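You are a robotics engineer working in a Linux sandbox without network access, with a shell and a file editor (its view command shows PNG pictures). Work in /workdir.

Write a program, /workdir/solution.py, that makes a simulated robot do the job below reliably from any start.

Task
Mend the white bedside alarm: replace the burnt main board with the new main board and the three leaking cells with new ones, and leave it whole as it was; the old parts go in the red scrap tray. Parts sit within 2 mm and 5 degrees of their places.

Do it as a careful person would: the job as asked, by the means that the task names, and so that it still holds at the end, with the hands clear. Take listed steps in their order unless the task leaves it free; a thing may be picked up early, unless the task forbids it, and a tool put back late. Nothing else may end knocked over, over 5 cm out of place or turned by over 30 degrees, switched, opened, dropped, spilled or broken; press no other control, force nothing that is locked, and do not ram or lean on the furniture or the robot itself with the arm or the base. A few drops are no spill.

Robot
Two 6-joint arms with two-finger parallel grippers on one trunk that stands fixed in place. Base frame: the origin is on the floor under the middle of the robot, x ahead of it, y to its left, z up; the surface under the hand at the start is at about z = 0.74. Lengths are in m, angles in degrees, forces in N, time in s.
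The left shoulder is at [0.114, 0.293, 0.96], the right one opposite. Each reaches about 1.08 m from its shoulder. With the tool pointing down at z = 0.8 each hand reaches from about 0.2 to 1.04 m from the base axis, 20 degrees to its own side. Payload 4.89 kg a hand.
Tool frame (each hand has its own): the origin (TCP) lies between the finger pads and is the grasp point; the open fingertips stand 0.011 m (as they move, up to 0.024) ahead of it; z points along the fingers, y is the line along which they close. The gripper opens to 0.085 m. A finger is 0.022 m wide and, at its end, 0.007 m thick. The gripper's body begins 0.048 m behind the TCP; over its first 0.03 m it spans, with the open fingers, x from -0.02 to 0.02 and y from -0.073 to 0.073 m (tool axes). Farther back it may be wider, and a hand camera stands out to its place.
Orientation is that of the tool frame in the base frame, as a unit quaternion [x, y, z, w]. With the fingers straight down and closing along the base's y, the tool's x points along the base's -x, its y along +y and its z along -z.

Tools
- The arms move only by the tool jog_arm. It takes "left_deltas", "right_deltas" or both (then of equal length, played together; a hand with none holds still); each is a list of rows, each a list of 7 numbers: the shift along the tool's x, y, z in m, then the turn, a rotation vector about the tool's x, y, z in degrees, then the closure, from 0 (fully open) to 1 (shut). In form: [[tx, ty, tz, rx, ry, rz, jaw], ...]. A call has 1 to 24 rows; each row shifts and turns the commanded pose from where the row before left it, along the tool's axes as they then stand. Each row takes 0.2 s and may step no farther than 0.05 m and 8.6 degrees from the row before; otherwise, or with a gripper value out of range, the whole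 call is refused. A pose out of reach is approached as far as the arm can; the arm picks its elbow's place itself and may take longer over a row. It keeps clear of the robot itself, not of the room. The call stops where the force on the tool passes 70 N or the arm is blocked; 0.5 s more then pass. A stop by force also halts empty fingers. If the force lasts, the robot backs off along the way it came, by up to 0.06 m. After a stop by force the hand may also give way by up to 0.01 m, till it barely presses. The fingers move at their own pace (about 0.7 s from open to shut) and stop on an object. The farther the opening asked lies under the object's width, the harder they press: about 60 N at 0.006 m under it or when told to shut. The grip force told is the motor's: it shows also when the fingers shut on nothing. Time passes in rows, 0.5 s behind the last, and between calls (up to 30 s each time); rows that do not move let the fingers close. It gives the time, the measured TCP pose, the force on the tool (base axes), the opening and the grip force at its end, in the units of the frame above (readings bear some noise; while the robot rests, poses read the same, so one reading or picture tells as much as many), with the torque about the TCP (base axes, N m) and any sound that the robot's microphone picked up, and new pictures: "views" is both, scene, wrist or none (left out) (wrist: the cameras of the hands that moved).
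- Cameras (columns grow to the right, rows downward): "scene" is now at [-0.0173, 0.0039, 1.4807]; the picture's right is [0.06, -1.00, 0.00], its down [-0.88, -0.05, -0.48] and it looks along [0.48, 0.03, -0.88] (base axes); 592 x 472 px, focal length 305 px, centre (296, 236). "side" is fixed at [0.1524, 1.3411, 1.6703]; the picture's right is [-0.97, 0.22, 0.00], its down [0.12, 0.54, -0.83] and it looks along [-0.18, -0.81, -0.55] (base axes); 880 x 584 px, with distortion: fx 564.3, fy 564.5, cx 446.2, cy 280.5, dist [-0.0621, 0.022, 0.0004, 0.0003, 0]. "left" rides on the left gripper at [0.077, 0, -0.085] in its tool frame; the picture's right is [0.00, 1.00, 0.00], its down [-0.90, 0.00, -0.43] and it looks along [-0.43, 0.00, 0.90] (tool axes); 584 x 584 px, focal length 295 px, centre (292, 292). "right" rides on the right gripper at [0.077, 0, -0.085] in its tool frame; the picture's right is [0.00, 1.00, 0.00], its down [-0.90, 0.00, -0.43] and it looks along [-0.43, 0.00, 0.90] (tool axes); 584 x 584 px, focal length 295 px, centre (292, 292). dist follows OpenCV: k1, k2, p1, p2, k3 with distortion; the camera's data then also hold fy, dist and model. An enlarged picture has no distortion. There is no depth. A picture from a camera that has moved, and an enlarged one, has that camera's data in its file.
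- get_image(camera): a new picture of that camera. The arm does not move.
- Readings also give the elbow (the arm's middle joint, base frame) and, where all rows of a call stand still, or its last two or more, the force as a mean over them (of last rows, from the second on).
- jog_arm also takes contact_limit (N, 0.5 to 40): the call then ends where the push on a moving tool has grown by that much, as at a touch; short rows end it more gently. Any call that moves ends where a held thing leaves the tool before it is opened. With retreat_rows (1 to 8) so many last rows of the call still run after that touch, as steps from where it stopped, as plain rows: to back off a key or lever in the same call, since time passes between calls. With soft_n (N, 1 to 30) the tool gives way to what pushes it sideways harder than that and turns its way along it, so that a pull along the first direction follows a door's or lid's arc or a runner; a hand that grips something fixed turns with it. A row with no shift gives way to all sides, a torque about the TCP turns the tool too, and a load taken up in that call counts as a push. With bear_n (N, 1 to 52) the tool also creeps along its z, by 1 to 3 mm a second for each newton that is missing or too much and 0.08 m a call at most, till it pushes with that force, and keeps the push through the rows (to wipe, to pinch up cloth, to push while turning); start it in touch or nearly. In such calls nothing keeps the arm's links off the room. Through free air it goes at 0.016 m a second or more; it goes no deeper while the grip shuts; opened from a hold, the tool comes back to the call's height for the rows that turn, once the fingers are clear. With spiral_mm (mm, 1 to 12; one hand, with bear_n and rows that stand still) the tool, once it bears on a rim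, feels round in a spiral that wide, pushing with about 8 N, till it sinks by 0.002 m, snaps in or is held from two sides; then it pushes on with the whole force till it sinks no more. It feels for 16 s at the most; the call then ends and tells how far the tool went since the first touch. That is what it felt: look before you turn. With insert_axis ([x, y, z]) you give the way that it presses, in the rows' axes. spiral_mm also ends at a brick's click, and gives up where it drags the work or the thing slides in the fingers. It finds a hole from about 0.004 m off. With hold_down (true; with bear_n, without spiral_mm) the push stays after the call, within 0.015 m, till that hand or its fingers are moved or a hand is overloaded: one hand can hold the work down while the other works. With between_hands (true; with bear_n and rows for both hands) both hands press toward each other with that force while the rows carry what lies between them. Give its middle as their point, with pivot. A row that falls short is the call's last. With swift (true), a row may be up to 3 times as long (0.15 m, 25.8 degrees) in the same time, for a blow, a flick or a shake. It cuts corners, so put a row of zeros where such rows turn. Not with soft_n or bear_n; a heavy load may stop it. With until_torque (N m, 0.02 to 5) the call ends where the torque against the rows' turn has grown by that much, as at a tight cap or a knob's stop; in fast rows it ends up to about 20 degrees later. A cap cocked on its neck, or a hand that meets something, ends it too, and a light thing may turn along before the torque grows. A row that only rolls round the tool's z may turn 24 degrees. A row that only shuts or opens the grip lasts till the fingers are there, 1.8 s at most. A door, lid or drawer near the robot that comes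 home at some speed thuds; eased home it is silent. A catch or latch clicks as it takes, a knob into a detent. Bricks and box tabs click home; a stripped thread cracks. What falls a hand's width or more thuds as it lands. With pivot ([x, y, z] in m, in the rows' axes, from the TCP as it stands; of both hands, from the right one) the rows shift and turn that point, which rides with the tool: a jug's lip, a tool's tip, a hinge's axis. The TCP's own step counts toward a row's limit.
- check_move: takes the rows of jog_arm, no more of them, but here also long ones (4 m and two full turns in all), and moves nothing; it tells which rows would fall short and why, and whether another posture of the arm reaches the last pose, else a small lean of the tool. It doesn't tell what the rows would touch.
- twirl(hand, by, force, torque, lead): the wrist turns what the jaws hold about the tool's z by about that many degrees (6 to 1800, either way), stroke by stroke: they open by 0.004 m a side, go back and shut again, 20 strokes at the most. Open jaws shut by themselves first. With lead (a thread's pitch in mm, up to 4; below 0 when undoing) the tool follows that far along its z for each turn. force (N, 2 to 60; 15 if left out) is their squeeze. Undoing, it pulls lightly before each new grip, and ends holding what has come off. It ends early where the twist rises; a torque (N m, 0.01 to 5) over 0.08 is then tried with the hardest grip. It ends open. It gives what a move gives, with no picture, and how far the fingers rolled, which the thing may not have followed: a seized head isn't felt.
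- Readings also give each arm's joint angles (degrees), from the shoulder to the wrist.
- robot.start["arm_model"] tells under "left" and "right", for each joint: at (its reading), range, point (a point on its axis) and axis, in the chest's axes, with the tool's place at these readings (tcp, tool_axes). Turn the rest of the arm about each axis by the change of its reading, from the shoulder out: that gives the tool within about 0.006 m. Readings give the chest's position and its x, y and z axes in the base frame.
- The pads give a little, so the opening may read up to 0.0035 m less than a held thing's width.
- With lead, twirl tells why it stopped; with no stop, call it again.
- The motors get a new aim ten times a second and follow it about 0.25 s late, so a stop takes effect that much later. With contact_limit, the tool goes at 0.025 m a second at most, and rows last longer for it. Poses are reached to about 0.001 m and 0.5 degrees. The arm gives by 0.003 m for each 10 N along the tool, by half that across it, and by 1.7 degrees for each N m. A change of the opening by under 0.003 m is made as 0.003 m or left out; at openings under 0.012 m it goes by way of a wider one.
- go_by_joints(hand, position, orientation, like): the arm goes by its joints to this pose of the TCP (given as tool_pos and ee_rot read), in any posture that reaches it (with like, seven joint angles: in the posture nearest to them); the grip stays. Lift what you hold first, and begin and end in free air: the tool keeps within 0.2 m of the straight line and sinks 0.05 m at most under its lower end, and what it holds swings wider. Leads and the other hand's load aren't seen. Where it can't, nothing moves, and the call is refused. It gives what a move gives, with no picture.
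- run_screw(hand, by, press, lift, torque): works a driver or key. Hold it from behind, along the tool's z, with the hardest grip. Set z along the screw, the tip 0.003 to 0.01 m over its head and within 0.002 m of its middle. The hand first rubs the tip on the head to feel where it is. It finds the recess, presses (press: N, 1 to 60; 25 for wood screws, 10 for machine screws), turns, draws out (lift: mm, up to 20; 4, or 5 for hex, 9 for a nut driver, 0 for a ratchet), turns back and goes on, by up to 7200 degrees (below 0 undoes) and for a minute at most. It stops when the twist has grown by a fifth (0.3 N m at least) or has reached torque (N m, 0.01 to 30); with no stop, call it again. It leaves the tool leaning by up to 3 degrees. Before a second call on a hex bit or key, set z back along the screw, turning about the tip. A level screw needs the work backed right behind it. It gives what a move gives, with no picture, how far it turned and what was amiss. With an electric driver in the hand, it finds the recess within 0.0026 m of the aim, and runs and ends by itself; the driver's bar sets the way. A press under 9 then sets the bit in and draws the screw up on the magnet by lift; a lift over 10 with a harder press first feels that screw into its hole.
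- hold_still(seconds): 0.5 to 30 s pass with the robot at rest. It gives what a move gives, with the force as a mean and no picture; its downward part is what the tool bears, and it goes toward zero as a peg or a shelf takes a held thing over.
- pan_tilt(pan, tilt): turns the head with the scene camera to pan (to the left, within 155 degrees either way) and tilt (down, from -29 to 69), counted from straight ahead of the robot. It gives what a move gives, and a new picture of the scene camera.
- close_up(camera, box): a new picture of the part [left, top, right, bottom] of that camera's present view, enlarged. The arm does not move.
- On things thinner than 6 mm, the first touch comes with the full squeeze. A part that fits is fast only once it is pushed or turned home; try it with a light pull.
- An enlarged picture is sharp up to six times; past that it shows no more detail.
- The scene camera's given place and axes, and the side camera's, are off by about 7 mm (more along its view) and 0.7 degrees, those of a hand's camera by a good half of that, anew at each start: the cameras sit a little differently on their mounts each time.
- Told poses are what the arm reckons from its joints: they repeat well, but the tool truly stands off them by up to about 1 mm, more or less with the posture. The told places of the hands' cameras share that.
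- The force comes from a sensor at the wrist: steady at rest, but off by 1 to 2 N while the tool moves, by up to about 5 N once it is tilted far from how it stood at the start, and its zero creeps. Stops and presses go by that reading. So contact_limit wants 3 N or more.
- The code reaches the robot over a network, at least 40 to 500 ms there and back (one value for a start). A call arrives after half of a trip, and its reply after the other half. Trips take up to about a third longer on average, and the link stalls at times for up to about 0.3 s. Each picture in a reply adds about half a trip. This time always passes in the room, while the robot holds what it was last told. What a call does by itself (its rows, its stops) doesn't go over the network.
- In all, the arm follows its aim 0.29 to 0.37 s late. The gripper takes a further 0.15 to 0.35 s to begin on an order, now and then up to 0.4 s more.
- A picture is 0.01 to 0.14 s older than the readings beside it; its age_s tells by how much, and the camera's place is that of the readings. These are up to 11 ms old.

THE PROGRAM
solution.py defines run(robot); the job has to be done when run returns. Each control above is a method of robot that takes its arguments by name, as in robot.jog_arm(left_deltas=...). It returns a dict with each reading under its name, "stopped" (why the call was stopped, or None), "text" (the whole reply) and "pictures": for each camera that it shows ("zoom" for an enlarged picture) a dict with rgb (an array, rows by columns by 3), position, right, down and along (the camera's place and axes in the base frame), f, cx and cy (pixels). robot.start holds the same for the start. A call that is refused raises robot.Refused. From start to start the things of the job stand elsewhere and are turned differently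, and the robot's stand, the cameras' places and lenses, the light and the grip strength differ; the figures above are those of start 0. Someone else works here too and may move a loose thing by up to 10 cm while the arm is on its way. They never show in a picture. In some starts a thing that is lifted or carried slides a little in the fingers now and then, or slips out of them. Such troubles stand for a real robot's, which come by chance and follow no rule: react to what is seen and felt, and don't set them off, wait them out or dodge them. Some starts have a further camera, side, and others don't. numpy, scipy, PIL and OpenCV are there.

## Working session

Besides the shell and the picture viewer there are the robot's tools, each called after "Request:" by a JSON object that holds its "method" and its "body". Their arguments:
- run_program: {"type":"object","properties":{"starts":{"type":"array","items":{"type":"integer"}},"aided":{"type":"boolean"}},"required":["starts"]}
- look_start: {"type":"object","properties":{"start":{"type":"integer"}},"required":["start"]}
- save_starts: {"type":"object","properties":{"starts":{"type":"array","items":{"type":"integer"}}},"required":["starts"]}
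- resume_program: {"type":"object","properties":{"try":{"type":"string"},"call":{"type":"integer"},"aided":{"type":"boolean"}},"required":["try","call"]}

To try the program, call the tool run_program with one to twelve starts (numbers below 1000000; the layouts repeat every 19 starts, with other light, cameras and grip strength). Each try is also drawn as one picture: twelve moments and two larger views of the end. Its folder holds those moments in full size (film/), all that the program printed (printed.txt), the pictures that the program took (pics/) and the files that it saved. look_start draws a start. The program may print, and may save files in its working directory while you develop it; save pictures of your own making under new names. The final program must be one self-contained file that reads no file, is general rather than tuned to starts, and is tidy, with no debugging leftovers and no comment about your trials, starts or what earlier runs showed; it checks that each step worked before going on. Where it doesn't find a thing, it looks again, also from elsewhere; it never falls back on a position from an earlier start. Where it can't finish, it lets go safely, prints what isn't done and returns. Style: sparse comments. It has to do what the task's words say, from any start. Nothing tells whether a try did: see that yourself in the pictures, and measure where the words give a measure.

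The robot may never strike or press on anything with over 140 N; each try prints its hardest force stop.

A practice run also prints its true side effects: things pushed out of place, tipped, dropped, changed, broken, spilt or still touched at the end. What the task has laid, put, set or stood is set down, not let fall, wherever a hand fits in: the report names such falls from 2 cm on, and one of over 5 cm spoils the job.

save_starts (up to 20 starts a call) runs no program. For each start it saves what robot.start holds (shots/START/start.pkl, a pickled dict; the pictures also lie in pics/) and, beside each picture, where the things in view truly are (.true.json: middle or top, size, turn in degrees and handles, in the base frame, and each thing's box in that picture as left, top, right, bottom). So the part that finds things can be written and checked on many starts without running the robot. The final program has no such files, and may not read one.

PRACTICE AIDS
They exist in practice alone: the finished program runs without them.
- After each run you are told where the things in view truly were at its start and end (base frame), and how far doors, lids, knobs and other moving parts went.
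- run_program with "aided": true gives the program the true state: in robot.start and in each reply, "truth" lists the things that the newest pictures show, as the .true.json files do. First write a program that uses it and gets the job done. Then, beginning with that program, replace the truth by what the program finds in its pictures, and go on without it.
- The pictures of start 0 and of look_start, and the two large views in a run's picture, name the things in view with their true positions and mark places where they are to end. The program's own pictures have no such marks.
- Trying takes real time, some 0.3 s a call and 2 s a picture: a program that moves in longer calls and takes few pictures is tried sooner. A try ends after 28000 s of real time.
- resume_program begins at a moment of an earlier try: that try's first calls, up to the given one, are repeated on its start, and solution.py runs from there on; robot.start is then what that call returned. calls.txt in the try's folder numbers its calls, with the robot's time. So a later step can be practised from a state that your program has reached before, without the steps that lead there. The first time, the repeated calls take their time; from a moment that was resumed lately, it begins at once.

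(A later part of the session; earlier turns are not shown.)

```bash
cd /workdir; python3 - <<'E'
import json,pickle,glob
import numpy as np, cv2
ims=[]
for s in range(19):
    d=pickle.load(open(f'shots/{s}/start.pkl','rb'))
    print('==',s,d['left_tool_pos'],d['right_tool_pos'],d['head pan, tilt'],list(d['pictures']), d['pictures']['scene']['f'],d['pictures']['right']['f'],d['pictures']['scene']['position'])
    seen={}
    for f in glob.glob(f'shots/{s}/pics/*.true.json'):
        for t in json.load(open(f))['things']:
            seen[(t['name'],str(t.get('centre',t.get('top'))))]=t
    for k,t in sorted(seen.items()):
        if t['name'] in ('red scrap tray',): continue
        print('   ',t['name'],t.get('centre'),t.get('size'),t.get('yaw'),t.get('foot_top_z'))
    ims.append(d['pictures']['scene']['rgb'])
ims.append(np.zeros_like(ims[0]))
for j in range(0,20,6):
    sub=ims[j:j+6]
    while len(sub)<6: sub.append(np.zeros_like(ims[0]))
    cv2.imwrite(f'pics/m{j}.png',np.vstack([np.hstack(sub[:3]),np.hstack(sub[3:])])[:,:,::-1])
E
```

```text
== 0 [0.5269, 0.4721, 1.0915] [0.5606, 0.0002, 1.0545] [3.3, 61.5] ['scene', 'right', 'left', 'side'] 305.1 294.8 [-0.0173  0.0039  1.4807]
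    battery bay lid [0.394, 0.159, 0.785] [0.075, 0.055, 0.015] -79.0 [0.777, 0.792]
    clock back shell [0.391, 0.173, 0.775] [0.15, 0.07, 0.028] -79.0 [0.761, 0.789]
    clock front case [0.393, 0.173, 0.759] [0.15, 0.074, 0.016] -79.0 [0.751, 0.767]
    leaflet [0.765, 0.066, 0.873] [0.42, 0.193, 0.265] -82.0 [0.74, 1.005]
    new cell [0.265, -0.076, 0.756] [0.01, 0.044, 0.01] 31.0 [0.751, 0.761]
    new cell [0.348, -0.213, 0.745] [0.01, 0.044, 0.01] 40.0 [0.74, 0.75]
    new cell [0.391, 0.005, 0.756] [0.01, 0.044, 0.01] -144.0 [0.751, 0.761]
    new main board [0.34, 0.033, 0.764] [0.046, 0.034, 0.01] -90.0 [0.759, 0.769]
    project board [0.415, 0.173, 0.75] [0.64, 0.32, 0.02] -90.0 [0.74, 0.76]
    scrap tray [0.49, -0.032, 0.764] [0.17, 0.12, 0.026] -90.0 [0.751, 0.777]
    teal t-shirt [0.594, 0.687, 0.776] None None None
== 1 [0.6494, 0.4677, 1.0062] [0.6418, -0.0797, 0.9946] [-4.5, 61.1] ['scene', 'right', 'left', 'side'] 270.2 294.8 [-0.0161 -0.0055  1.4797]
    banana plug [0.454, 0.748, 0.746] [0.011, 0.011, 0.051] 180.0 [0.74, 0.751]
    battery bay lid [0.402, 0.149, 0.785] [0.075, 0.055, 0.015] -134.0 [0.777, 0.792]
    clock back shell [0.411, 0.159, 0.775] [0.15, 0.07, 0.028] -134.0 [0.761, 0.789]
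    clock front case [0.413, 0.158, 0.759] [0.15, 0.074, 0.016] -134.0 [0.751, 0.767]
    folded grey t-shirt [0.664, -0.441, 0.769] [0.286, 0.372, 0.02] -89.0 [0.76, 0.779]
    folded grey t-shirt [0.681, -0.436, 0.749] [0.286, 0.372, 0.02] -91.0 [0.736, 0.762]
    leaflet [0.783, 0.143, 0.873] [0.42, 0.193, 0.265] -95.0 [0.74, 1.005]
    new cell [0.232, -0.16, 0.745] [0.01, 0.044, 0.01] -164.0 [0.74, 0.75]
    new cell [0.283, 0.007, 0.756] [0.01, 0.044, 0.01] 2.0 [0.751, 0.761]
    new cell [0.432, -0.248, 0.745] [0.01, 0.044, 0.01] 157.0 [0.74, 0.75]
    new main board [0.34, -0.017, 0.764] [0.046, 0.034, 0.01] -90.0 [0.759, 0.769]
    project board [0.415, 0.123, 0.75] [0.64, 0.32, 0.02] -90.0 [0.74, 0.76]
    scrap tray [0.49, -0.082, 0.764] [0.17, 0.12, 0.026] -90.0 [0.751, 0.777]
    teal t-shirt [0.594, 0.637, 0.776] None None None
== 2 [0.5978, 0.5338, 1.0857] [0.5488, -0.1132, 1.0921] [-8.1, 59.1] ['scene', 'right', 'left', 'side'] 223.4 294.8 [-0.0148 -0.0102  1.4837]
    banana plug [0.374, 0.698, 0.746] [0.011, 0.011, 0.051] -180.0 [0.74, 0.751]
    banana plug [0.416, 0.698, 0.746] [0.011, 0.011, 0.051] -180.0 [0.74, 0.751]
    banana plug [0.454, 0.698, 0.746] [0.011, 0.011, 0.051] -180.0 [0.74, 0.751]
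    battery bay lid [0.388, 0.133, 0.785] [0.075, 0.055, 0.015] -57.0 [0.777, 0.792]
    clock back shell [0.38, 0.145, 0.775] [0.15, 0.07, 0.028] -57.0 [0.761, 0.789]
    clock front case [0.382, 0.146, 0.759] [0.15, 0.074, 0.016] -57.0 [0.751, 0.767]
    leaflet [0.798, -0.024, 0.873] [0.42, 0.193, 0.265] -89.0 [0.74, 1.005]
    new cell [0.309, -0.308, 0.745] [0.01, 0.044, 0.01] -134.0 [0.74, 0.75]
    new cell [0.425, -0.019, 0.756] [0.01, 0.044, 0.01] -77.0 [0.751, 0.761]
    new cell [0.463, 0.031, 0.756] [0.01, 0.044, 0.01] -76.0 [0.751, 0.761]
    new main board [0.34, -0.067, 0.764] [0.046, 0.034, 0.01] -90.0 [0.759, 0.769]
    project board [0.415, 0.073, 0.75] [0.64, 0.32, 0.02] -90.0 [0.74, 0.76]
    scrap tray [0.49, -0.132, 0.764] [0.17, 0.12, 0.026] -90.0 [0.751, 0.777]
    teal t-shirt [0.593, 0.587, 0.776] None None None
== 3 [0.6822, 0.384, 1.0824] [0.5352, -0.1666, 1.0553] [0.5, 57.4] ['scene', 'right', 'left', 'side'] 226.2 294.8 [-1.2000e-02  6.0000e-04  1.4857e+00]
    battery bay lid [0.441, 0.064, 0.785] [0.075, 0.055, 0.015] -128.0 [0.777, 0.792]
    clock back shell [0.45, 0.075, 0.775] [0.15, 0.07, 0.028] -128.0 [0.761, 0.789]
    clock front case [0.451, 0.073, 0.759] [0.15, 0.074, 0.016] -128.0 [0.751, 0.767]
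    leaflet [0.852, 0.146, 0.873] [0.42, 0.193, 0.265] -88.0 [0.74, 1.005]
    new cell [0.351, -0.183, 0.756] [0.01, 0.044, 0.01] 17.0 [0.751, 0.761]
    new cell [0.41, -0.17, 0.756] [0.01, 0.044, 0.01] 8.0 [0.751, 0.761]
    new cell [0.431, -0.235, 0.756] [0.01, 0.044, 0.01] -114.0 [0.751, 0.761]
    new main board [0.426, -0.076, 0.764] [0.046, 0.034, 0.01] -96.0 [0.759, 0.769]
    project board [0.515, 0.055, 0.75] [0.64, 0.32, 0.02] -96.0 [0.74, 0.76]
    scrap tray [0.568, -0.157, 0.764] [0.17, 0.12, 0.026] -96.0 [0.751, 0.777]
    teal t-shirt [0.644, 0.587, 0.776] None None None
== 4 [0.5562, 0.3112, 1.0562] [0.5513, -0.1008, 1.092] [5.6, 60.8] ['scene', 'right', 'left', 'side'] 294.9 294.8 [-0.0166  0.0069  1.4815]
    battery bay lid [0.346, 0.063, 0.785] [0.075, 0.055, 0.015] -79.0 [0.777, 0.792]
    clock back shell [0.344, 0.077, 0.775] [0.15, 0.07, 0.028] -79.0 [0.761, 0.789]
    clock front case [0.345, 0.077, 0.759] [0.15, 0.074, 0.016] -79.0 [0.751, 0.767]
    leaflet [0.772, 0.231, 0.873] [0.42, 0.193, 0.265] -99.0 [0.74, 1.005]
    new cell [0.269, -0.182, 0.756] [0.01, 0.044, 0.01] 153.0 [0.751, 0.761]
    new cell [0.397, -0.065, 0.756] [0.01, 0.044, 0.01] 131.0 [0.751, 0.761]
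    new cell [0.475, -0.128, 0.756] [0.01, 0.044, 0.01] 59.0 [0.751, 0.761]
    new main board [0.349, -0.05, 0.764] [0.046, 0.034, 0.01] -94.0 [0.759, 0.769]
    project board [0.433, 0.085, 0.75] [0.64, 0.32, 0.02] -94.0 [0.74, 0.76]
    scrap tray [0.513, 0.047, 0.764] [0.17, 0.12, 0.026] -24.0 [0.751, 0.777]
    teal t-shirt [0.593, 0.637, 0.776] None None None
== 5 [0.4337, 0.4055, 1.0941] [0.5513, -0.1026, 1.0165] [-3.5, 59.9] ['scene', 'right', 'left', 'side'] 285.1 294.8 [-0.013  -0.0046  1.4784]
    battery bay lid [0.391, 0.136, 0.785] [0.075, 0.055, 0.015] -96.0 [0.777, 0.792]
    clock back shell [0.393, 0.15, 0.775] [0.15, 0.07, 0.028] -96.0 [0.761, 0.789]
    clock front case [0.395, 0.15, 0.759] [0.15, 0.074, 0.016] -96.0 [0.751, 0.767]
    leaflet [0.754, 0.058, 0.873] [0.42, 0.193, 0.265] -85.0 [0.74, 1.005]
    new cell [0.288, -0.159, 0.756] [0.01, 0.044, 0.01] 100.0 [0.751, 0.761]
    new cell [0.37, -0.26, 0.745] [0.01, 0.044, 0.01] -89.0 [0.738, 0.752]
    new cell [0.419, 0.017, 0.756] [0.01, 0.044, 0.01] 129.0 [0.751, 0.761]
    new main board [0.345, -0.067, 0.764] [0.046, 0.034, 0.01] -89.0 [0.759, 0.769]
    project board [0.417, 0.074, 0.75] [0.64, 0.32, 0.02] -89.0 [0.74, 0.76]
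    scrap tray [0.496, -0.13, 0.764] [0.17, 0.12, 0.026] -89.0 [0.751, 0.777]
    teal t-shirt [0.594, 0.587, 0.776] None None None
== 6 [0.6606, 0.3031, 1.0141] [0.6171, -0.2346, 1.0644] [-3.9, 59.5] ['scene', 'right', 'left', 'side'] 238.5 294.8 [-0.0148 -0.0049  1.4831]
    battery bay lid [0.513, 0.068, 0.785] [0.075, 0.055, 0.015] -106.0 [0.777, 0.792]
    clock back shell [0.517, 0.081, 0.775] [0.15, 0.07, 0.028] -106.0 [0.761, 0.789]
    clock front case [0.518, 0.081, 0.759] [0.15, 0.074, 0.016] -106.0 [0.751, 0.767]
    folded grey t-shirt [0.664, -0.491, 0.769] [0.286, 0.372, 0.02] -89.0 [0.76, 0.779]
    folded grey t-shirt [0.681, -0.486, 0.749] [0.286, 0.372, 0.02] -91.0 [0.736, 0.762]
    leaflet [0.786, 0.125, 0.873] [0.42, 0.193, 0.265] -70.0 [0.74, 1.005]
    new cell [0.28, -0.256, 0.756] [0.01, 0.044, 0.01] -40.0 [0.751, 0.761]
    new cell [0.408, -0.021, 0.756] [0.01, 0.044, 0.01] 100.0 [0.751, 0.761]
    new cell [0.417, 0.065, 0.756] [0.01, 0.044, 0.01] -44.0 [0.751, 0.761]
    new main board [0.355, -0.087, 0.764] [0.046, 0.034, 0.01] -91.0 [0.759, 0.769]
    project board [0.433, 0.051, 0.75] [0.64, 0.32, 0.02] -91.0 [0.74, 0.76]
    scrap tray [0.504, -0.155, 0.764] [0.17, 0.12, 0.026] -91.0 [0.751, 0.777]
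    teal t-shirt [0.594, 0.587, 0.776] None None None
== 7 [0.5565, 0.4407, 1.0373] [0.5595, -0.0385, 1.0365] [-3.3, 61.2] ['scene', 'right', 'left', 'side'] 256.3 294.8 [-0.0169 -0.004   1.481 ]
    banana plug [0.416, 0.748, 0.746] [0.011, 0.011, 0.051] 180.0 [0.74, 0.751]
    banana plug [0.454, 0.748, 0.746] [0.011, 0.011, 0.051] 180.0 [0.74, 0.751]
    battery bay lid [0.466, 0.158, 0.785] [0.075, 0.055, 0.015] -72.0 [0.777, 0.792]
    clock back shell [0.462, 0.171, 0.775] [0.15, 0.07, 0.028] -72.0 [0.761, 0.789]
    clock front case [0.463, 0.172, 0.759] [0.15, 0.074, 0.016] -72.0 [0.751, 0.767]
    leaflet [0.791, 0.172, 0.873] [0.42, 0.193, 0.265] -100.0 [0.74, 1.005]
    new cell [0.245, -0.086, 0.745] [0.01, 0.044, 0.01] 1.0 [0.74, 0.75]
    new cell [0.25, -0.037, 0.754] [0.01, 0.044, 0.01] 102.0 [0.739, 0.769]
    new cell [0.268, -0.254, 0.745] [0.01, 0.044, 0.01] -174.0 [0.74, 0.75]
    new main board [0.34, -0.017, 0.764] [0.046, 0.034, 0.01] -90.0 [0.759, 0.769]
    project board [0.415, 0.123, 0.75] [0.64, 0.32, 0.02] -90.0 [0.74, 0.76]
    scrap tray [0.496, -0.037, 0.764] [0.17, 0.12, 0.026] -86.0 [0.751, 0.777]
    teal t-shirt [0.594, 0.637, 0.776] None None None
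== 8 [0.5684, 0.3828, 1.0111] [0.5507, -0.1059, 1.0281] [-8.7, 57.4] ['scene', 'right', 'left', 'side'] 280.1 294.8 [-0.013  -0.0112  1.4858]
    banana plug [0.424, 0.698, 0.746] [0.011, 0.011, 0.051] 180.0 [0.74, 0.751]
    banana plug [0.466, 0.698, 0.746] [0.011, 0.011, 0.051] 180.0 [0.74, 0.751]
    banana plug [0.504, 0.698, 0.746] [0.011, 0.011, 0.051] 180.0 [0.74, 0.751]
    battery bay lid [0.418, 0.101, 0.785] [0.075, 0.055, 0.015] -67.0 [0.777, 0.792]
    clock back shell [0.412, 0.114, 0.775] [0.15, 0.07, 0.028] -67.0 [0.761, 0.789]
    clock front case [0.414, 0.115, 0.759] [0.15, 0.074, 0.016] -67.0 [0.751, 0.767]
    leaflet [0.796, -0.017, 0.873] [0.42, 0.193, 0.265] -106.0 [0.74, 1.005]
    new cell [0.365, -0.291, 0.745] [0.01, 0.044, 0.01] -80.0 [0.74, 0.75]
    new cell [0.525, 0.053, 0.756] [0.01, 0.044, 0.01] -104.0 [0.751, 0.761]
    new cell [0.529, -0.018, 0.756] [0.01, 0.044, 0.01] -97.0 [0.751, 0.761]
    new main board [0.39, -0.067, 0.764] [0.046, 0.034, 0.01] -90.0 [0.759, 0.769]
    project board [0.465, 0.073, 0.75] [0.64, 0.32, 0.02] -90.0 [0.74, 0.76]
    scrap tray [0.54, -0.132, 0.764] [0.17, 0.12, 0.026] -90.0 [0.751, 0.777]
    teal t-shirt [0.644, 0.587, 0.776] None None None
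== 9 [0.6143, 0.1818, 1.0628] [0.6151, -0.2186, 1.0271] [-12.2, 60.6] ['scene', 'right', 'left', 'side'] 241.7 294.8 [-0.0176 -0.0148  1.4818]
    battery bay lid [0.369, 0.02, 0.785] [0.075, 0.055, 0.015] -111.0 [0.777, 0.792]
    clock back shell [0.374, 0.033, 0.775] [0.15, 0.07, 0.028] -111.0 [0.761, 0.789]
    clock front case [0.376, 0.032, 0.759] [0.15, 0.074, 0.016] -111.0 [0.751, 0.767]
    folded grey t-shirt [0.664, -0.541, 0.769] [0.286, 0.372, 0.02] -89.0 [0.76, 0.779]
    folded grey t-shirt [0.681, -0.536, 0.749] [0.286, 0.372, 0.02] -91.0 [0.736, 0.762]
    leaflet [0.807, 0.135, 0.873] [0.42, 0.193, 0.265] -71.0 [0.74, 1.005]
    new cell [0.249, -0.114, 0.753] [0.01, 0.044, 0.01] 97.0 [0.739, 0.767]
    new cell [0.266, -0.219, 0.756] [0.01, 0.044, 0.01] 25.0 [0.751, 0.761]
    new cell [0.309, -0.294, 0.756] [0.01, 0.044, 0.01] 20.0 [0.751, 0.761]
    new main board [0.341, -0.132, 0.764] [0.046, 0.034, 0.01] -91.0 [0.759, 0.769]
    project board [0.419, 0.007, 0.75] [0.64, 0.32, 0.02] -91.0 [0.74, 0.76]
    scrap tray [0.49, -0.199, 0.764] [0.17, 0.12, 0.026] -91.0 [0.751, 0.777]
== 10 [0.6776, 0.4259, 0.9917] [0.5478, -0.1188, 1.0882] [-1.8, 54.2] ['scene', 'right', 'left', 'side'] 297.1 294.8 [-0.0075 -0.0024  1.4891]
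    battery bay lid [0.494, 0.138, 0.785] [0.075, 0.055, 0.015] -122.0 [0.777, 0.792]
    clock back shell [0.501, 0.15, 0.775] [0.15, 0.07, 0.028] -122.0 [0.761, 0.789]
    clock front case [0.503, 0.149, 0.759] [0.15, 0.074, 0.016] -122.0 [0.751, 0.767]
    leaflet [0.943, 0.269, 0.873] [0.42, 0.193, 0.265] -94.0 [0.74, 1.005]
    new cell [0.377, -0.075, 0.745] [0.01, 0.044, 0.01] -9.0 [0.74, 0.75]
    new cell [0.456, -0.022, 0.756] [0.01, 0.044, 0.01] 179.0 [0.751, 0.761]
    new cell [0.464, -0.14, 0.756] [0.01, 0.044, 0.01] 175.0 [0.751, 0.761]
    new main board [0.501, 0.022, 0.764] [0.046, 0.034, 0.01] -90.0 [0.759, 0.769]
    project board [0.576, 0.162, 0.75] [0.64, 0.32, 0.02] -90.0 [0.74, 0.76]
    scrap tray [0.651, -0.043, 0.764] [0.17, 0.12, 0.026] -90.0 [0.751, 0.777]
    teal t-shirt [0.743, 0.687, 0.776] None None None
== 11 [0.6054, 0.4997, 1.0728] [0.6062, -0.102, 1.0613] [4.9, 58.2] ['scene', 'right', 'left', 'side'] 278.3 294.8 [-0.0133  0.0063  1.4848]
    banana plug [0.466, 0.748, 0.746] [0.011, 0.011, 0.051] 180.0 [0.74, 0.751]
    banana plug [0.504, 0.748, 0.746] [0.011, 0.011, 0.051] 180.0 [0.74, 0.751]
    battery bay lid [0.519, 0.18, 0.785] [0.075, 0.055, 0.015] -109.0 [0.777, 0.792]
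    clock back shell [0.524, 0.193, 0.775] [0.15, 0.07, 0.028] -109.0 [0.761, 0.789]
    clock front case [0.525, 0.193, 0.759] [0.15, 0.074, 0.016] -109.0 [0.751, 0.767]
    leaflet [0.842, 0.069, 0.873] [0.42, 0.193, 0.265] -107.0 [0.74, 1.005]
    new cell [0.322, -0.051, 0.756] [0.01, 0.044, 0.01] 103.0 [0.751, 0.761]
    new cell [0.431, -0.206, 0.745] [0.01, 0.044, 0.01] 84.0 [0.74, 0.75]
    new cell [0.535, 0.047, 0.756] [0.01, 0.044, 0.01] -150.0 [0.751, 0.761]
    new main board [0.39, -0.017, 0.764] [0.046, 0.034, 0.01] -90.0 [0.759, 0.769]
    project board [0.465, 0.123, 0.75] [0.64, 0.32, 0.02] -90.0 [0.74, 0.76]
    scrap tray [0.54, -0.082, 0.764] [0.17, 0.12, 0.026] -90.0 [0.751, 0.777]
    teal t-shirt [0.644, 0.637, 0.776] None None None
== 12 [0.5064, 0.4302, 1.0309] [0.56, -0.0186, 1.0123] [2.1, 60.9] ['scene', 'right', 'left', 'side'] 283.1 294.8 [-0.0164  0.0026  1.4814]
    banana plug [0.336, 0.698, 0.746] [0.011, 0.011, 0.051] -180.0 [0.74, 0.751]
    banana plug [0.374, 0.698, 0.746] [0.011, 0.011, 0.051] 180.0 [0.74, 0.751]
    banana plug [0.416, 0.698, 0.746] [0.011, 0.011, 0.051] 180.0 [0.74, 0.751]
    banana plug [0.454, 0.698, 0.746] [0.011, 0.011, 0.051] 180.0 [0.74, 0.751]
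    battery bay lid [0.376, 0.159, 0.785] [0.075, 0.055, 0.015] -134.0 [0.777, 0.792]
    clock back shell [0.386, 0.169, 0.775] [0.15, 0.07, 0.028] -134.0 [0.761, 0.789]
    clock front case [0.387, 0.168, 0.759] [0.15, 0.074, 0.016] -134.0 [0.751, 0.767]
    leaflet [0.745, 0.201, 0.873] [0.42, 0.193, 0.265] -89.0 [0.74, 1.005]
    new cell [0.248, -0.226, 0.753] [0.01, 0.044, 0.01] 87.0 [0.74, 0.767]
    new cell [0.268, -0.058, 0.756] [0.01, 0.044, 0.01] -54.0 [0.751, 0.761]
    new cell [0.315, -0.243, 0.753] [0.01, 0.044, 0.01] 16.0 [0.74, 0.766]
    new main board [0.344, -0.054, 0.764] [0.046, 0.034, 0.01] -91.0 [0.759, 0.769]
    project board [0.422, 0.084, 0.75] [0.64, 0.32, 0.02] -91.0 [0.74, 0.76]
    scrap tray [0.496, -0.045, 0.764] [0.17, 0.12, 0.026] 139.0 [0.751, 0.777]
    teal t-shirt [0.594, 0.587, 0.776] None None None
== 13 [0.4606, 0.3746, 1.0187] [0.6248, -0.1157, 1.0586] [-9.2, 56.9] ['scene', 'right', 'left', 'side'] 277.1 294.8 [-0.0124 -0.0119  1.4864]
    banana plug [0.336, 0.698, 0.746] [0.011, 0.011, 0.051] -180.0 [0.74, 0.751]
    banana plug [0.374, 0.698, 0.746] [0.011, 0.011, 0.051] 180.0 [0.74, 0.751]
    banana plug [0.416, 0.698, 0.746] [0.011, 0.011, 0.051] 180.0 [0.74, 0.751]
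    banana plug [0.454, 0.698, 0.746] [0.011, 0.011, 0.051] 180.0 [0.74, 0.751]
    battery bay lid [0.532, 0.137, 0.785] [0.075, 0.055, 0.015] -68.0 [0.777, 0.792]
    clock back shell [0.527, 0.15, 0.775] [0.15, 0.07, 0.028] -68.0 [0.761, 0.789]
    clock front case [0.529, 0.151, 0.759] [0.15, 0.074, 0.016] -68.0 [0.751, 0.767]
    leaflet [0.779, 0.107, 0.873] [0.42, 0.193, 0.265] -96.0 [0.74, 1.005]
    new cell [0.318, -0.246, 0.756] [0.01, 0.044, 0.01] 134.0 [0.751, 0.761]
    new cell [0.329, -0.164, 0.756] [0.01, 0.044, 0.01] 30.0 [0.751, 0.761]
    new cell [0.437, 0.023, 0.756] [0.01, 0.044, 0.01] -163.0 [0.751, 0.761]
    new main board [0.372, -0.087, 0.764] [0.046, 0.034, 0.01] -88.0 [0.759, 0.769]
    project board [0.443, 0.055, 0.75] [0.64, 0.32, 0.02] -88.0 [0.74, 0.76]
    scrap tray [0.524, -0.148, 0.764] [0.17, 0.12, 0.026] -88.0 [0.751, 0.777]
    teal t-shirt [0.594, 0.587, 0.776] None None None
== 14 [0.5415, 0.5834, 1.0545] [0.5603, -0.02, 1.0221] [23.0, 53.5] ['scene', 'right', 'left', 'side'] 247.6 294.8 [-0.0138  0.0306  1.4909]
    banana plug [0.336, 0.798, 0.746] [0.011, 0.011, 0.051] -180.0 [0.74, 0.751]
    banana plug [0.374, 0.798, 0.746] [0.011, 0.011, 0.051] 180.0 [0.74, 0.751]
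    banana plug [0.416, 0.798, 0.746] [0.011, 0.011, 0.051] 180.0 [0.74, 0.751]
    banana plug [0.454, 0.798, 0.746] [0.011, 0.011, 0.051] 180.0 [0.74, 0.751]
    battery bay lid [0.445, 0.266, 0.785] [0.075, 0.055, 0.015] -98.0 [0.777, 0.792]
    clock back shell [0.447, 0.28, 0.775] [0.15, 0.07, 0.028] -98.0 [0.761, 0.789]
    clock front case [0.449, 0.279, 0.759] [0.15, 0.074, 0.016] -98.0 [0.751, 0.767]
    leaflet [0.803, 0.169, 0.873] [0.42, 0.193, 0.265] -83.0 [0.74, 1.005]
    new cell [0.247, -0.057, 0.753] [0.01, 0.044, 0.01] 69.0 [0.739, 0.767]
    new cell [0.391, 0.09, 0.756] [0.01, 0.044, 0.01] 151.0 [0.751, 0.761]
    new cell [0.444, -0.191, 0.745] [0.01, 0.044, 0.01] 143.0 [0.74, 0.75]
    new main board [0.34, 0.033, 0.764] [0.046, 0.034, 0.01] -90.0 [0.759, 0.769]
    project board [0.415, 0.173, 0.75] [0.64, 0.32, 0.02] -90.0 [0.74, 0.76]
    scrap tray [0.49, -0.032, 0.764] [0.17, 0.12, 0.026] -90.0 [0.751, 0.777]
    teal t-shirt [0.594, 0.687, 0.776] None None None
== 15 [0.505, 0.3263, 0.9886] [0.6121, -0.1466, 1.028] [2.2, 51.9] ['scene', 'right', 'left', 'side'] 273.7 294.8 [-0.0022  0.0033  1.4886]
    battery bay lid [0.65, 0.195, 0.785] [0.075, 0.055, 0.015] -105.0 [0.777, 0.792]
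    clock back shell [0.654, 0.209, 0.775] [0.15, 0.07, 0.028] -105.0 [0.761, 0.789]
    clock front case [0.656, 0.208, 0.759] [0.15, 0.074, 0.016] -105.0 [0.751, 0.767]
    folded grey t-shirt [0.814, -0.441, 0.769] [0.286, 0.372, 0.02] -89.0 [0.76, 0.779]
    leaflet [0.898, 0.193, 0.873] [0.42, 0.193, 0.265] -78.0 [0.74, 1.005]
    new cell [0.433, 0.029, 0.756] [0.01, 0.044, 0.01] -57.0 [0.751, 0.761]
    new cell [0.543, 0.009, 0.756] [0.01, 0.044, 0.01] 35.0 [0.751, 0.761]
    new cell [0.571, -0.245, 0.745] [0.01, 0.044, 0.01] 138.0 [0.74, 0.75]
    new main board [0.49, -0.017, 0.764] [0.046, 0.034, 0.01] -90.0 [0.759, 0.769]
    project board [0.565, 0.123, 0.75] [0.64, 0.32, 0.02] -90.0 [0.74, 0.76]
    scrap tray [0.64, -0.082, 0.764] [0.17, 0.12, 0.026] -90.0 [0.751, 0.777]
    teal t-shirt [0.744, 0.637, 0.776] None None None
== 16 [0.5074, 0.5352, 0.9946] [0.5581, -0.0529, 1.0108] [6.1, 59.3] ['scene', 'right', 'left', 'side'] 298.1 294.8 [-0.0148  0.0077  1.4834]
    banana plug [0.386, 0.798, 0.746] [0.011, 0.011, 0.051] -180.0 [0.74, 0.751]
    banana plug [0.424, 0.798, 0.746] [0.011, 0.011, 0.051] 180.0 [0.74, 0.751]
    banana plug [0.466, 0.798, 0.746] [0.011, 0.011, 0.051] 180.0 [0.74, 0.751]
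    banana plug [0.504, 0.798, 0.746] [0.011, 0.011, 0.051] 180.0 [0.74, 0.751]
    battery bay lid [0.434, 0.183, 0.785] [0.075, 0.055, 0.015] -60.0 [0.777, 0.792]
    clock back shell [0.427, 0.195, 0.775] [0.15, 0.07, 0.028] -60.0 [0.761, 0.789]
    clock front case [0.429, 0.196, 0.759] [0.15, 0.074, 0.016] -60.0 [0.751, 0.767]
    leaflet [0.848, 0.131, 0.873] [0.42, 0.193, 0.265] -76.0 [0.74, 1.005]
    new cell [0.3, -0.118, 0.754] [0.01, 0.044, 0.01] 81.0 [0.739, 0.769]
    new cell [0.334, -0.053, 0.756] [0.01, 0.044, 0.01] -164.0 [0.751, 0.761]
    new cell [0.41, -0.147, 0.756] [0.01, 0.044, 0.01] -140.0 [0.751, 0.761]
    new main board [0.39, 0.033, 0.764] [0.046, 0.034, 0.01] -90.0 [0.759, 0.769]
    project board [0.465, 0.173, 0.75] [0.64, 0.32, 0.02] -90.0 [0.74, 0.76]
    scrap tray [0.54, -0.032, 0.764] [0.17, 0.12, 0.026] -90.0 [0.751, 0.777]
    teal t-shirt [0.644, 0.687, 0.776] None None None
== 17 [0.613, 0.4616, 1.077] [0.5534, -0.0894, 1.0758] [2.3, 57.8] ['scene', 'right', 'left', 'side'] 281.5 294.8 [-0.0126  0.0029  1.4853]
    battery bay lid [0.537, 0.158, 0.785] [0.075, 0.055, 0.015] -104.0 [0.777, 0.792]
    clock back shell [0.54, 0.171, 0.775] [0.15, 0.07, 0.028] -104.0 [0.761, 0.789]
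    clock front case [0.542, 0.171, 0.759] [0.15, 0.074, 0.016] -104.0 [0.751, 0.767]
    leaflet [0.816, 0.059, 0.873] [0.42, 0.193, 0.265] -82.0 [0.74, 1.005]
    new cell [0.316, -0.019, 0.756] [0.01, 0.044, 0.01] -151.0 [0.751, 0.761]
    new cell [0.384, 0.142, 0.756] [0.01, 0.044, 0.01] -133.0 [0.751, 0.761]
    new cell [0.41, -0.221, 0.745] [0.01, 0.044, 0.01] -113.0 [0.74, 0.75]
    new main board [0.39, 0.033, 0.764] [0.046, 0.034, 0.01] -90.0 [0.759, 0.769]
    project board [0.465, 0.173, 0.75] [0.64, 0.32, 0.02] -90.0 [0.74, 0.76]
    scrap tray [0.54, -0.032, 0.764] [0.17, 0.12, 0.026] -90.0 [0.751, 0.777]
    teal t-shirt [0.644, 0.687, 0.776] None None None
== 18 [0.4489, 0.4639, 1.072] [0.6221, -0.0746, 1.0143] [19.5, 59.8] ['scene', 'right', 'left', 'side'] 304.7 294.8 [-0.0187  0.0238  1.482 ]
    banana plug [0.516, -0.402, 0.746] [0.011, 0.011, 0.051] 0.0 [0.74, 0.751]
    banana plug [0.554, -0.402, 0.746] [0.011, 0.011, 0.051] 0.0 [0.74, 0.751]
    battery bay lid [0.465, 0.205, 0.785] [0.075, 0.055, 0.015] -106.0 [0.777, 0.792]
    clock back shell [0.469, 0.219, 0.775] [0.15, 0.07, 0.028] -106.0 [0.761, 0.789]
    clock front case [0.47, 0.218, 0.759] [0.15, 0.074, 0.016] -106.0 [0.751, 0.767]
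    folded grey t-shirt [0.764, -0.341, 0.769] [0.286, 0.372, 0.02] -89.0 [0.76, 0.779]
    folded grey t-shirt [0.781, -0.336, 0.749] [0.286, 0.372, 0.02] -91.0 [0.736, 0.762]
    leaflet [0.877, 0.097, 0.873] [0.42, 0.193, 0.265] -93.0 [0.74, 1.005]
    new cell [0.394, -0.06, 0.756] [0.01, 0.044, 0.01] -149.0 [0.751, 0.761]
    new cell [0.414, -0.005, 0.756] [0.01, 0.044, 0.01] -147.0 [0.751, 0.761]
    new cell [0.521, 0.008, 0.756] [0.01, 0.044, 0.01] 162.0 [0.751, 0.761]
    new main board [0.477, 0.096, 0.764] [0.046, 0.034, 0.01] -93.0 [0.759, 0.769]
    project board [0.56, 0.232, 0.75] [0.64, 0.32, 0.02] -93.0 [0.74, 0.76]
    scrap tray [0.653, 0.124, 0.764] [0.17, 0.12, 0.026] -162.0 [0.751, 0.777]
```

View /workdir/pics/m0.png

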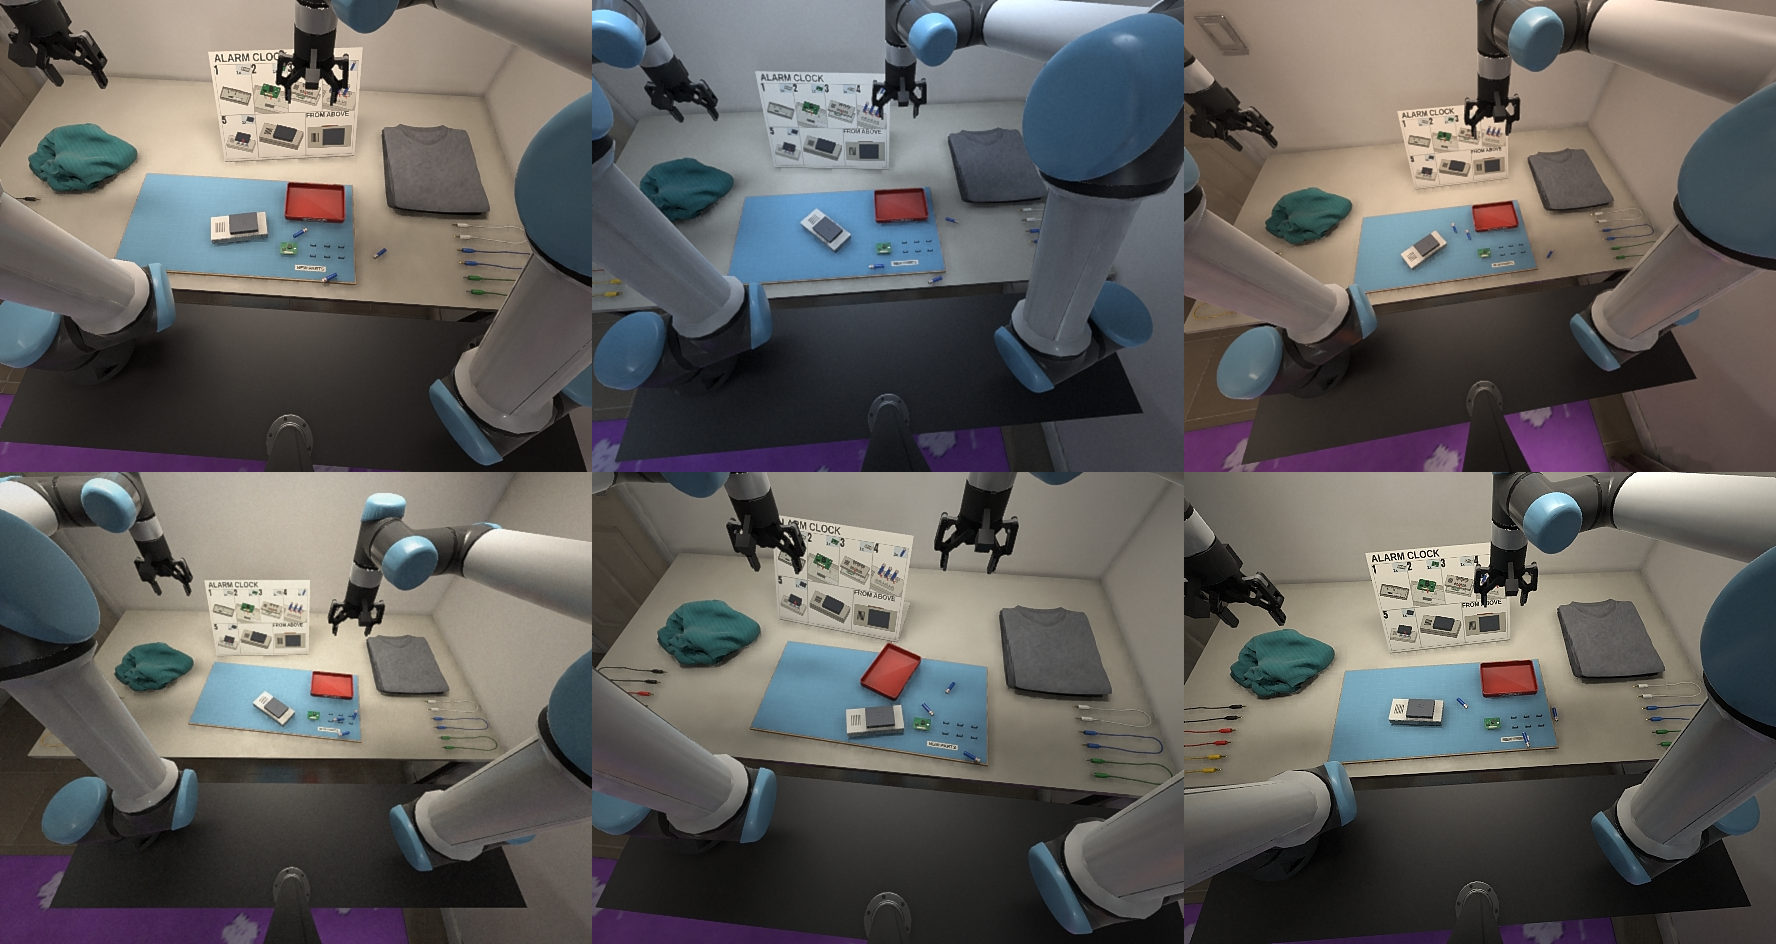

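```bash
mkdir -p /workdir/dev; cd /workdir; cat > dev/base.py <<'E'
import numpy as np, cv2
from scipy.spatial.transform import Rotation as Rot

def down(yaw, tilt=0.0):
    """Tool pointing down; yaw 0 closes along base y."""
    return (Rot.from_euler('z', yaw, degrees=True) * Rot.from_quat([0, 1, 0, 0]) * Rot.from_euler('y', tilt, degrees=True)).as_matrix()

class Bot:
    def __init__(s, robot):
        s.r = robot; s.last = robot.start
        s.jaw = {'left': 0.0, 'right': 0.0}
    def pose(s, h):
        return np.array(s.last[h + '_tool_pos']), Rot.from_quat(s.last[h + '_ee_rot']).as_matrix()
    def call(s, name, **k):
        s.last = getattr(s.r, name)(**k); return s.last
    def rows(s, h, p, R, jaw, step, turn=8.0, start=None):
        p0, R0 = start or s.pose(h)
        rv = Rot.from_matrix(R0.T @ R).as_rotvec()
        n = max(1, int(np.ceil(max(np.linalg.norm(p - p0) / step, np.degrees(np.linalg.norm(rv)) / turn))))
        out = []
        for i in range(n):
            Ri = R0 @ Rot.from_rotvec(rv * i / n).as_matrix()
            out.append([*(Ri.T @ (p - p0) / n), *np.degrees(rv / n), jaw])
        return [[float(v) for v in r] for r in out]
    def move(s, h, p=None, R=None, jaw=None, step=0.04, **k):
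        p0, R0 = s.pose(h)
        p = p0 if p is None else np.array(p, float); R = R0 if R is None else R
        if jaw is not None: s.jaw[h] = jaw
        rows = s.rows(h, p, R, s.jaw[h], step)
        while rows:
            s.call('jog_arm', **{h + '_deltas': rows[:24]}, **k); rows = rows[24:]
            if s.last['stopped']: print('STOP', s.last['stopped']); break
        return s.last
    def show(s, h, tag=''):
        l = s.last
        print(tag, 't', l['t'], l[h + '_tool_pos'], l[h + '_ee_rot'], 'F', l[h + '_force'], 'M', l[h + '_moment'], 'w', l[h + '_gripper_width'], l[h + '_gripper_force'], l['stopped'],
              [x for x in l['text'].split('\n') if not x.startswith(('left_', 'right_', 'chest', 'head', 't:'))])
def truth(rep, name):
    t = rep['truth']
    if isinstance(t, dict): t = t.get('things', t)
    return [x for x in t if x['name'] == name]
E
cat dev/base.py > solution.py; cat >> solution.py <<'E'
def run(robot):
    b = Bot(robot)
    print(robot.start['truth'])
    b.move('right', [0.45, -0.3, 1.05]); b.show('right'); print(b.last['text'])
    r = robot.close_up(camera='scene', box=[205, 40, 370, 170]); print(r['text']); print({k: v for k, v in r['pictures']['zoom'].items() if k != 'rgb'}, r['pictures']['zoom']['rgb'].shape)
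    for box in ([205, 55, 290, 120], [280, 50, 365, 115], [215, 105, 300, 170], [280, 100, 365, 165]):
        robot.close_up(camera='scene', box=box)
    c = np.array([0.393, 0.173, 0.79])
    for yaw, tilt in ((11, 25), (11, -15), (101, -15), (-79, -15), (11,55)):
        R = down(yaw, tilt)
        ax = R @ np.array([-0.43, 0, 0.9])
        cam = c - ax * 0.21 + R @ np.array([-0.03,0,0])
        p = cam - R @ np.array([0.077, 0, -0.085])
        b.move('left', p, R); b.show('left')
        robot.get_image(camera='left')
        robot.close_up(camera='left', box=[146, 100, 438, 392])
E
```

```text
(no output)
```

Request:
{"method": "run_program", "body": {"starts": [0], "aided": true}}

```text
start 0: the program ran to its end; ended at 22 s after 21 calls; force stops 0; side effects: none; picture: runs/002_start0/film.png
truly, at the start (base frame, m): clock front case middle [0.393, 0.173, 0.759], turned -79.0 degrees; new main board middle [0.34, 0.033, 0.764], turned -90.0 degrees; clock back shell middle [0.391, 0.173, 0.775], turned -79.0 degrees; new cell middle [0.391, 0.005, 0.756], turned -144.0 degrees; new cell middle [0.265, -0.076, 0.756], turned 31.0 degrees; new cell middle [0.348, -0.213, 0.745], turned 40.0 degrees; battery bay lid middle [0.394, 0.159, 0.785], turned -79.0 degrees; red scrap tray top [0.49, -0.032, 0.755], turned -90.0 degrees; scrap tray middle [0.49, -0.032, 0.764], turned -90.0 degrees; leaflet middle [0.765, 0.066, 0.873], turned -82.0 degrees; project board middle [0.415, 0.173, 0.75], turned -90.0 degrees; teal t-shirt middle [0.594, 0.687, 0.776], its own corners (two of the hem, then the upper outer ends) [[0.539, 0.642, 0.741], [0.576, 0.758, 0.741], [0.517, 0.687, 0.744], [0.618, 0.607, 0.741]], the middle of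 its top edge [0.553, 0.607, 0.762], 14% lying open
truly, at the end (base frame, m): clock front case middle [0.393, 0.173, 0.759], turned -79.0 degrees; new main board middle [0.34, 0.033, 0.764], turned -90.0 degrees; clock back shell middle [0.391, 0.173, 0.775], turned -79.0 degrees; new cell middle [0.391, 0.005, 0.756], turned -144.0 degrees; new cell middle [0.265, -0.076, 0.756], turned 31.0 degrees; new cell middle [0.348, -0.213, 0.745], turned 40.0 degrees; battery bay lid middle [0.394, 0.159, 0.785], turned -79.0 degrees; red scrap tray top [0.49, -0.032, 0.755], turned -90.0 degrees; project board middle [0.415, 0.173, 0.75], turned -90.0 degrees; scrap tray middle [0.49, -0.032, 0.764], turned -90.0 degrees; leaflet middle [0.765, 0.066, 0.873], turned -82.0 degrees; banana plug middle [0.454, -0.452, 0.746], turned 0.0 degrees; banana plug middle [0.416, -0.452, 0.746], turned 0.0 degrees; banana plug middle [0.374, -0.452, 0.746], turned 0.0 degrees; banana plug middle [0.336, -0.452, 0.746], turned 0.0 degrees; folded grey t-shirt middle [0.664, -0.391, 0.769], turned -89.0 degrees
29, 0.776], [0.643, 0.539, 0.762], [0.718, 0.684, 0.742], [0.575, 0.863, 0.749]], 'top_z': 0.853, 'own_corners': [[0.539, 0.642, 0.741], [0.576, 0.758, 0.741], [0.517, 0.687, 0.744], [0.618, 0.607, 0.741]], 'lies_open': 0.14, 'neck': [0.553, 0.607, 0.762]}]
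 t 2.4 [0.4497, -0.2997, 1.0504] [0.0, 1.0, 0.002, 0.002] F [0.3, 0.0, 0.1] M [0.0, 0.06, 0.0] w 0.0853 0.0 None ["right joints allow a turn about the tool's z of: [170.0, -170.0]"]
t: 2.4
left_tool_pos: [0.5269, 0.4719, 1.0915]
left_ee_rot: [0.0, 1.0, 0.0, 0.0]
left_force: [0.1, 0.3, -0.3]
left_moment: [-0.03, 0.01, 0.01]
left_gripper_width: 0.0853
left_gripper_force: 0.1
left_joint angles: [-22.9, -5.2, 0.0, 102.5, 97.3, 90.0, -22.9]
left_elbow: [0.0271, 0.399, 1.3831]
right_tool_pos: [0.4497, -0.2997, 1.0504]
right_ee_rot: [0.0, 1.0, 0.002, 0.002]
right_force: [0.3, 0.0, 0.1]
right_moment: [0.0, 0.06, 0.0]
right_gripper_width: 0.0853
right_gripper_force: 0.0
right_joint angles: [-2.2, -13.5, 0.0, 115.4, 102.1, 89.8, -2.2]
right_elbow: [-0.039, -0.409, 1.3731]
right joints allow a turn about the tool's z of: [170.0, -170.0]
chest position: [-0.0001, 0.0, 0.9601]
chest axes: [[1.0, -0.0001, 0.0], [0.0001, 1.0, 0.0001], [0.0, -0.0001, 1.0]]
head pan, tilt: [3.3, 61.5]
3.59 times; it has an f, cx and cy of its own
{'position': array([-0.0173,  0.0039,  1.4807]), 'right': array([ 0.057 , -0.9984,  0.    ]), 'down': array([-0.8771, -0.0501, -0.4777]), 'along': array([ 0.4769,  0.0272, -0.8785]), 'f': 1094.8, 'cx': 326.5, 'cy': 706.0, 'age_s': 0.036} (472, 592, 3)
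 t 6.3 [0.4511, 0.1846, 0.8771] [-0.093, 0.972, -0.021, -0.216] F [-1.3, 0.0, -0.9] M [0.01, -0.08, 0.01] w 0.0853 0.0 None ["left joints allow a turn about the tool's z of: [190.0, -150.0]"]
 t 8.6 [0.3818, 0.1704, 0.8948] [-0.095, 0.987, 0.014, 0.132] F [0.2, 1.2, -1.1] M [-0.15, -0.02, -0.01] w 0.0853 0.1 None ["left joints allow a turn about the tool's z of: [210.0, -140.0]"]
 t 12.2 [0.3955, 0.1627, 0.8943] [0.765, -0.631, -0.101, -0.083] F [-0.1, 0.7, -0.9] M [-0.07, -0.03, 0.03] w 0.0853 0.1 None ["left joints allow a turn about the tool's z of: [300.0, -40.0]"]
 t 17.9 [0.3916, 0.1833, 0.8948] [0.63, 0.766, -0.085, 0.099] F [-0.3, 0.9, -1.3] M [-0.16, -0.02, -0.03] w 0.0853 0.1 None ["left joints allow a turn about the tool's z of: [100.0, -240.0]"]
 t 21.9 [0.4862, 0.1908, 0.8363] [-0.086, 0.884, -0.044, -0.458] F [-1.1, -0.1, -1.6] M [-0.03, 0.15, 0.0] w 0.0853 0.0 None ["left joints allow a turn about the tool's z of: [180.0, -160.0]"]
```

```bash
cd /workdir; ls runs/002_start0 runs/002_start0/pics; cat runs/002_start0/calls.txt | cut -c1-200; python3 - <<'E'
import cv2,glob,numpy as np
fs=sorted(glob.glob('runs/002_start0/pics/*zoom*.png'))
ims=[cv2.imread(f) for f in fs]
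print([(f,i.shape) for f,i in zip(fs,ims)])
cv2.imwrite('pics/a.png',np.vstack([np.hstack(ims[1:3]),np.hstack(ims[3:5])]))
cv2.imwrite('pics/b.png',np.vstack([np.hstack(ims[5:8]),np.hstack(ims[8:10]+[ims[9]*0])]))
E
```

```text
runs/002_start0:
calls.txt
film
film.png
pics
printed.txt
solution.py

runs/002_start0/pics:
000_left.json
000_left.png
000_right.json
000_right.png
000_scene.json
000_scene.png
000_side.json
000_side.png
002_zoom.json
002_zoom.png
003_zoom.json
003_zoom.png
004_zoom.json
004_zoom.png
005_zoom.json
005_zoom.png
006_zoom.json
006_zoom.png
009_left.json
009_left.png
010_zoom.json
010_zoom.png
012_left.json
012_left.png
013_zoom.json
013_zoom.png
016_left.json
016_left.png
017_zoom.json
017_zoom.png
020_left.json
020_left.png
021_zoom.json
021_zoom.png
023_left.json
023_left.png
024_zoom.json
024_zoom.png
1 2.4 s jog_arm
2 2.5 s close_up
3 2.7 s close_up
4 3.1 s close_up
5 3.2 s close_up
6 3.4 s close_up
7 6.3 s jog_arm
8 6.4 s get_image
9 6.6 s close_up
10 8.6 s jog_arm
11 8.8 s get_image
12 8.9 s close_up
13 12.2 s jog_arm
14 12.3 s get_image
15 12.5 s close_up
16 17.9 s jog_arm
17 18.0 s get_image
18 18.2 s close_up
19 21.9 s jog_arm
20 22.0 s get_image
21 22.1 s close_up
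[('runs/002_start0/pics/002_zoom.png', (472, 592, 3)), ('runs/002_start0/pics/003_zoom.png', (472, 592, 3)), ('runs/002_start0/pics/004_zoom.png', (472, 592, 3)), ('runs/002_start0/pics/005_zoom.png', (472, 592, 3)), ('runs/002_start0/pics/006_zoom.png', (472, 592, 3)), ('runs/002_start0/pics/010_zoom.png', (584, 584, 3)), ('runs/002_start0/pics/013_zoom.png', (584, 584, 3)), ('runs/002_start0/pics/017_zoom.png', (584, 584, 3)), ('runs/002_start0/pics/021_zoom.png', (584, 584, 3)), ('runs/002_start0/pics/024_zoom.png', (584, 584, 3))]
```

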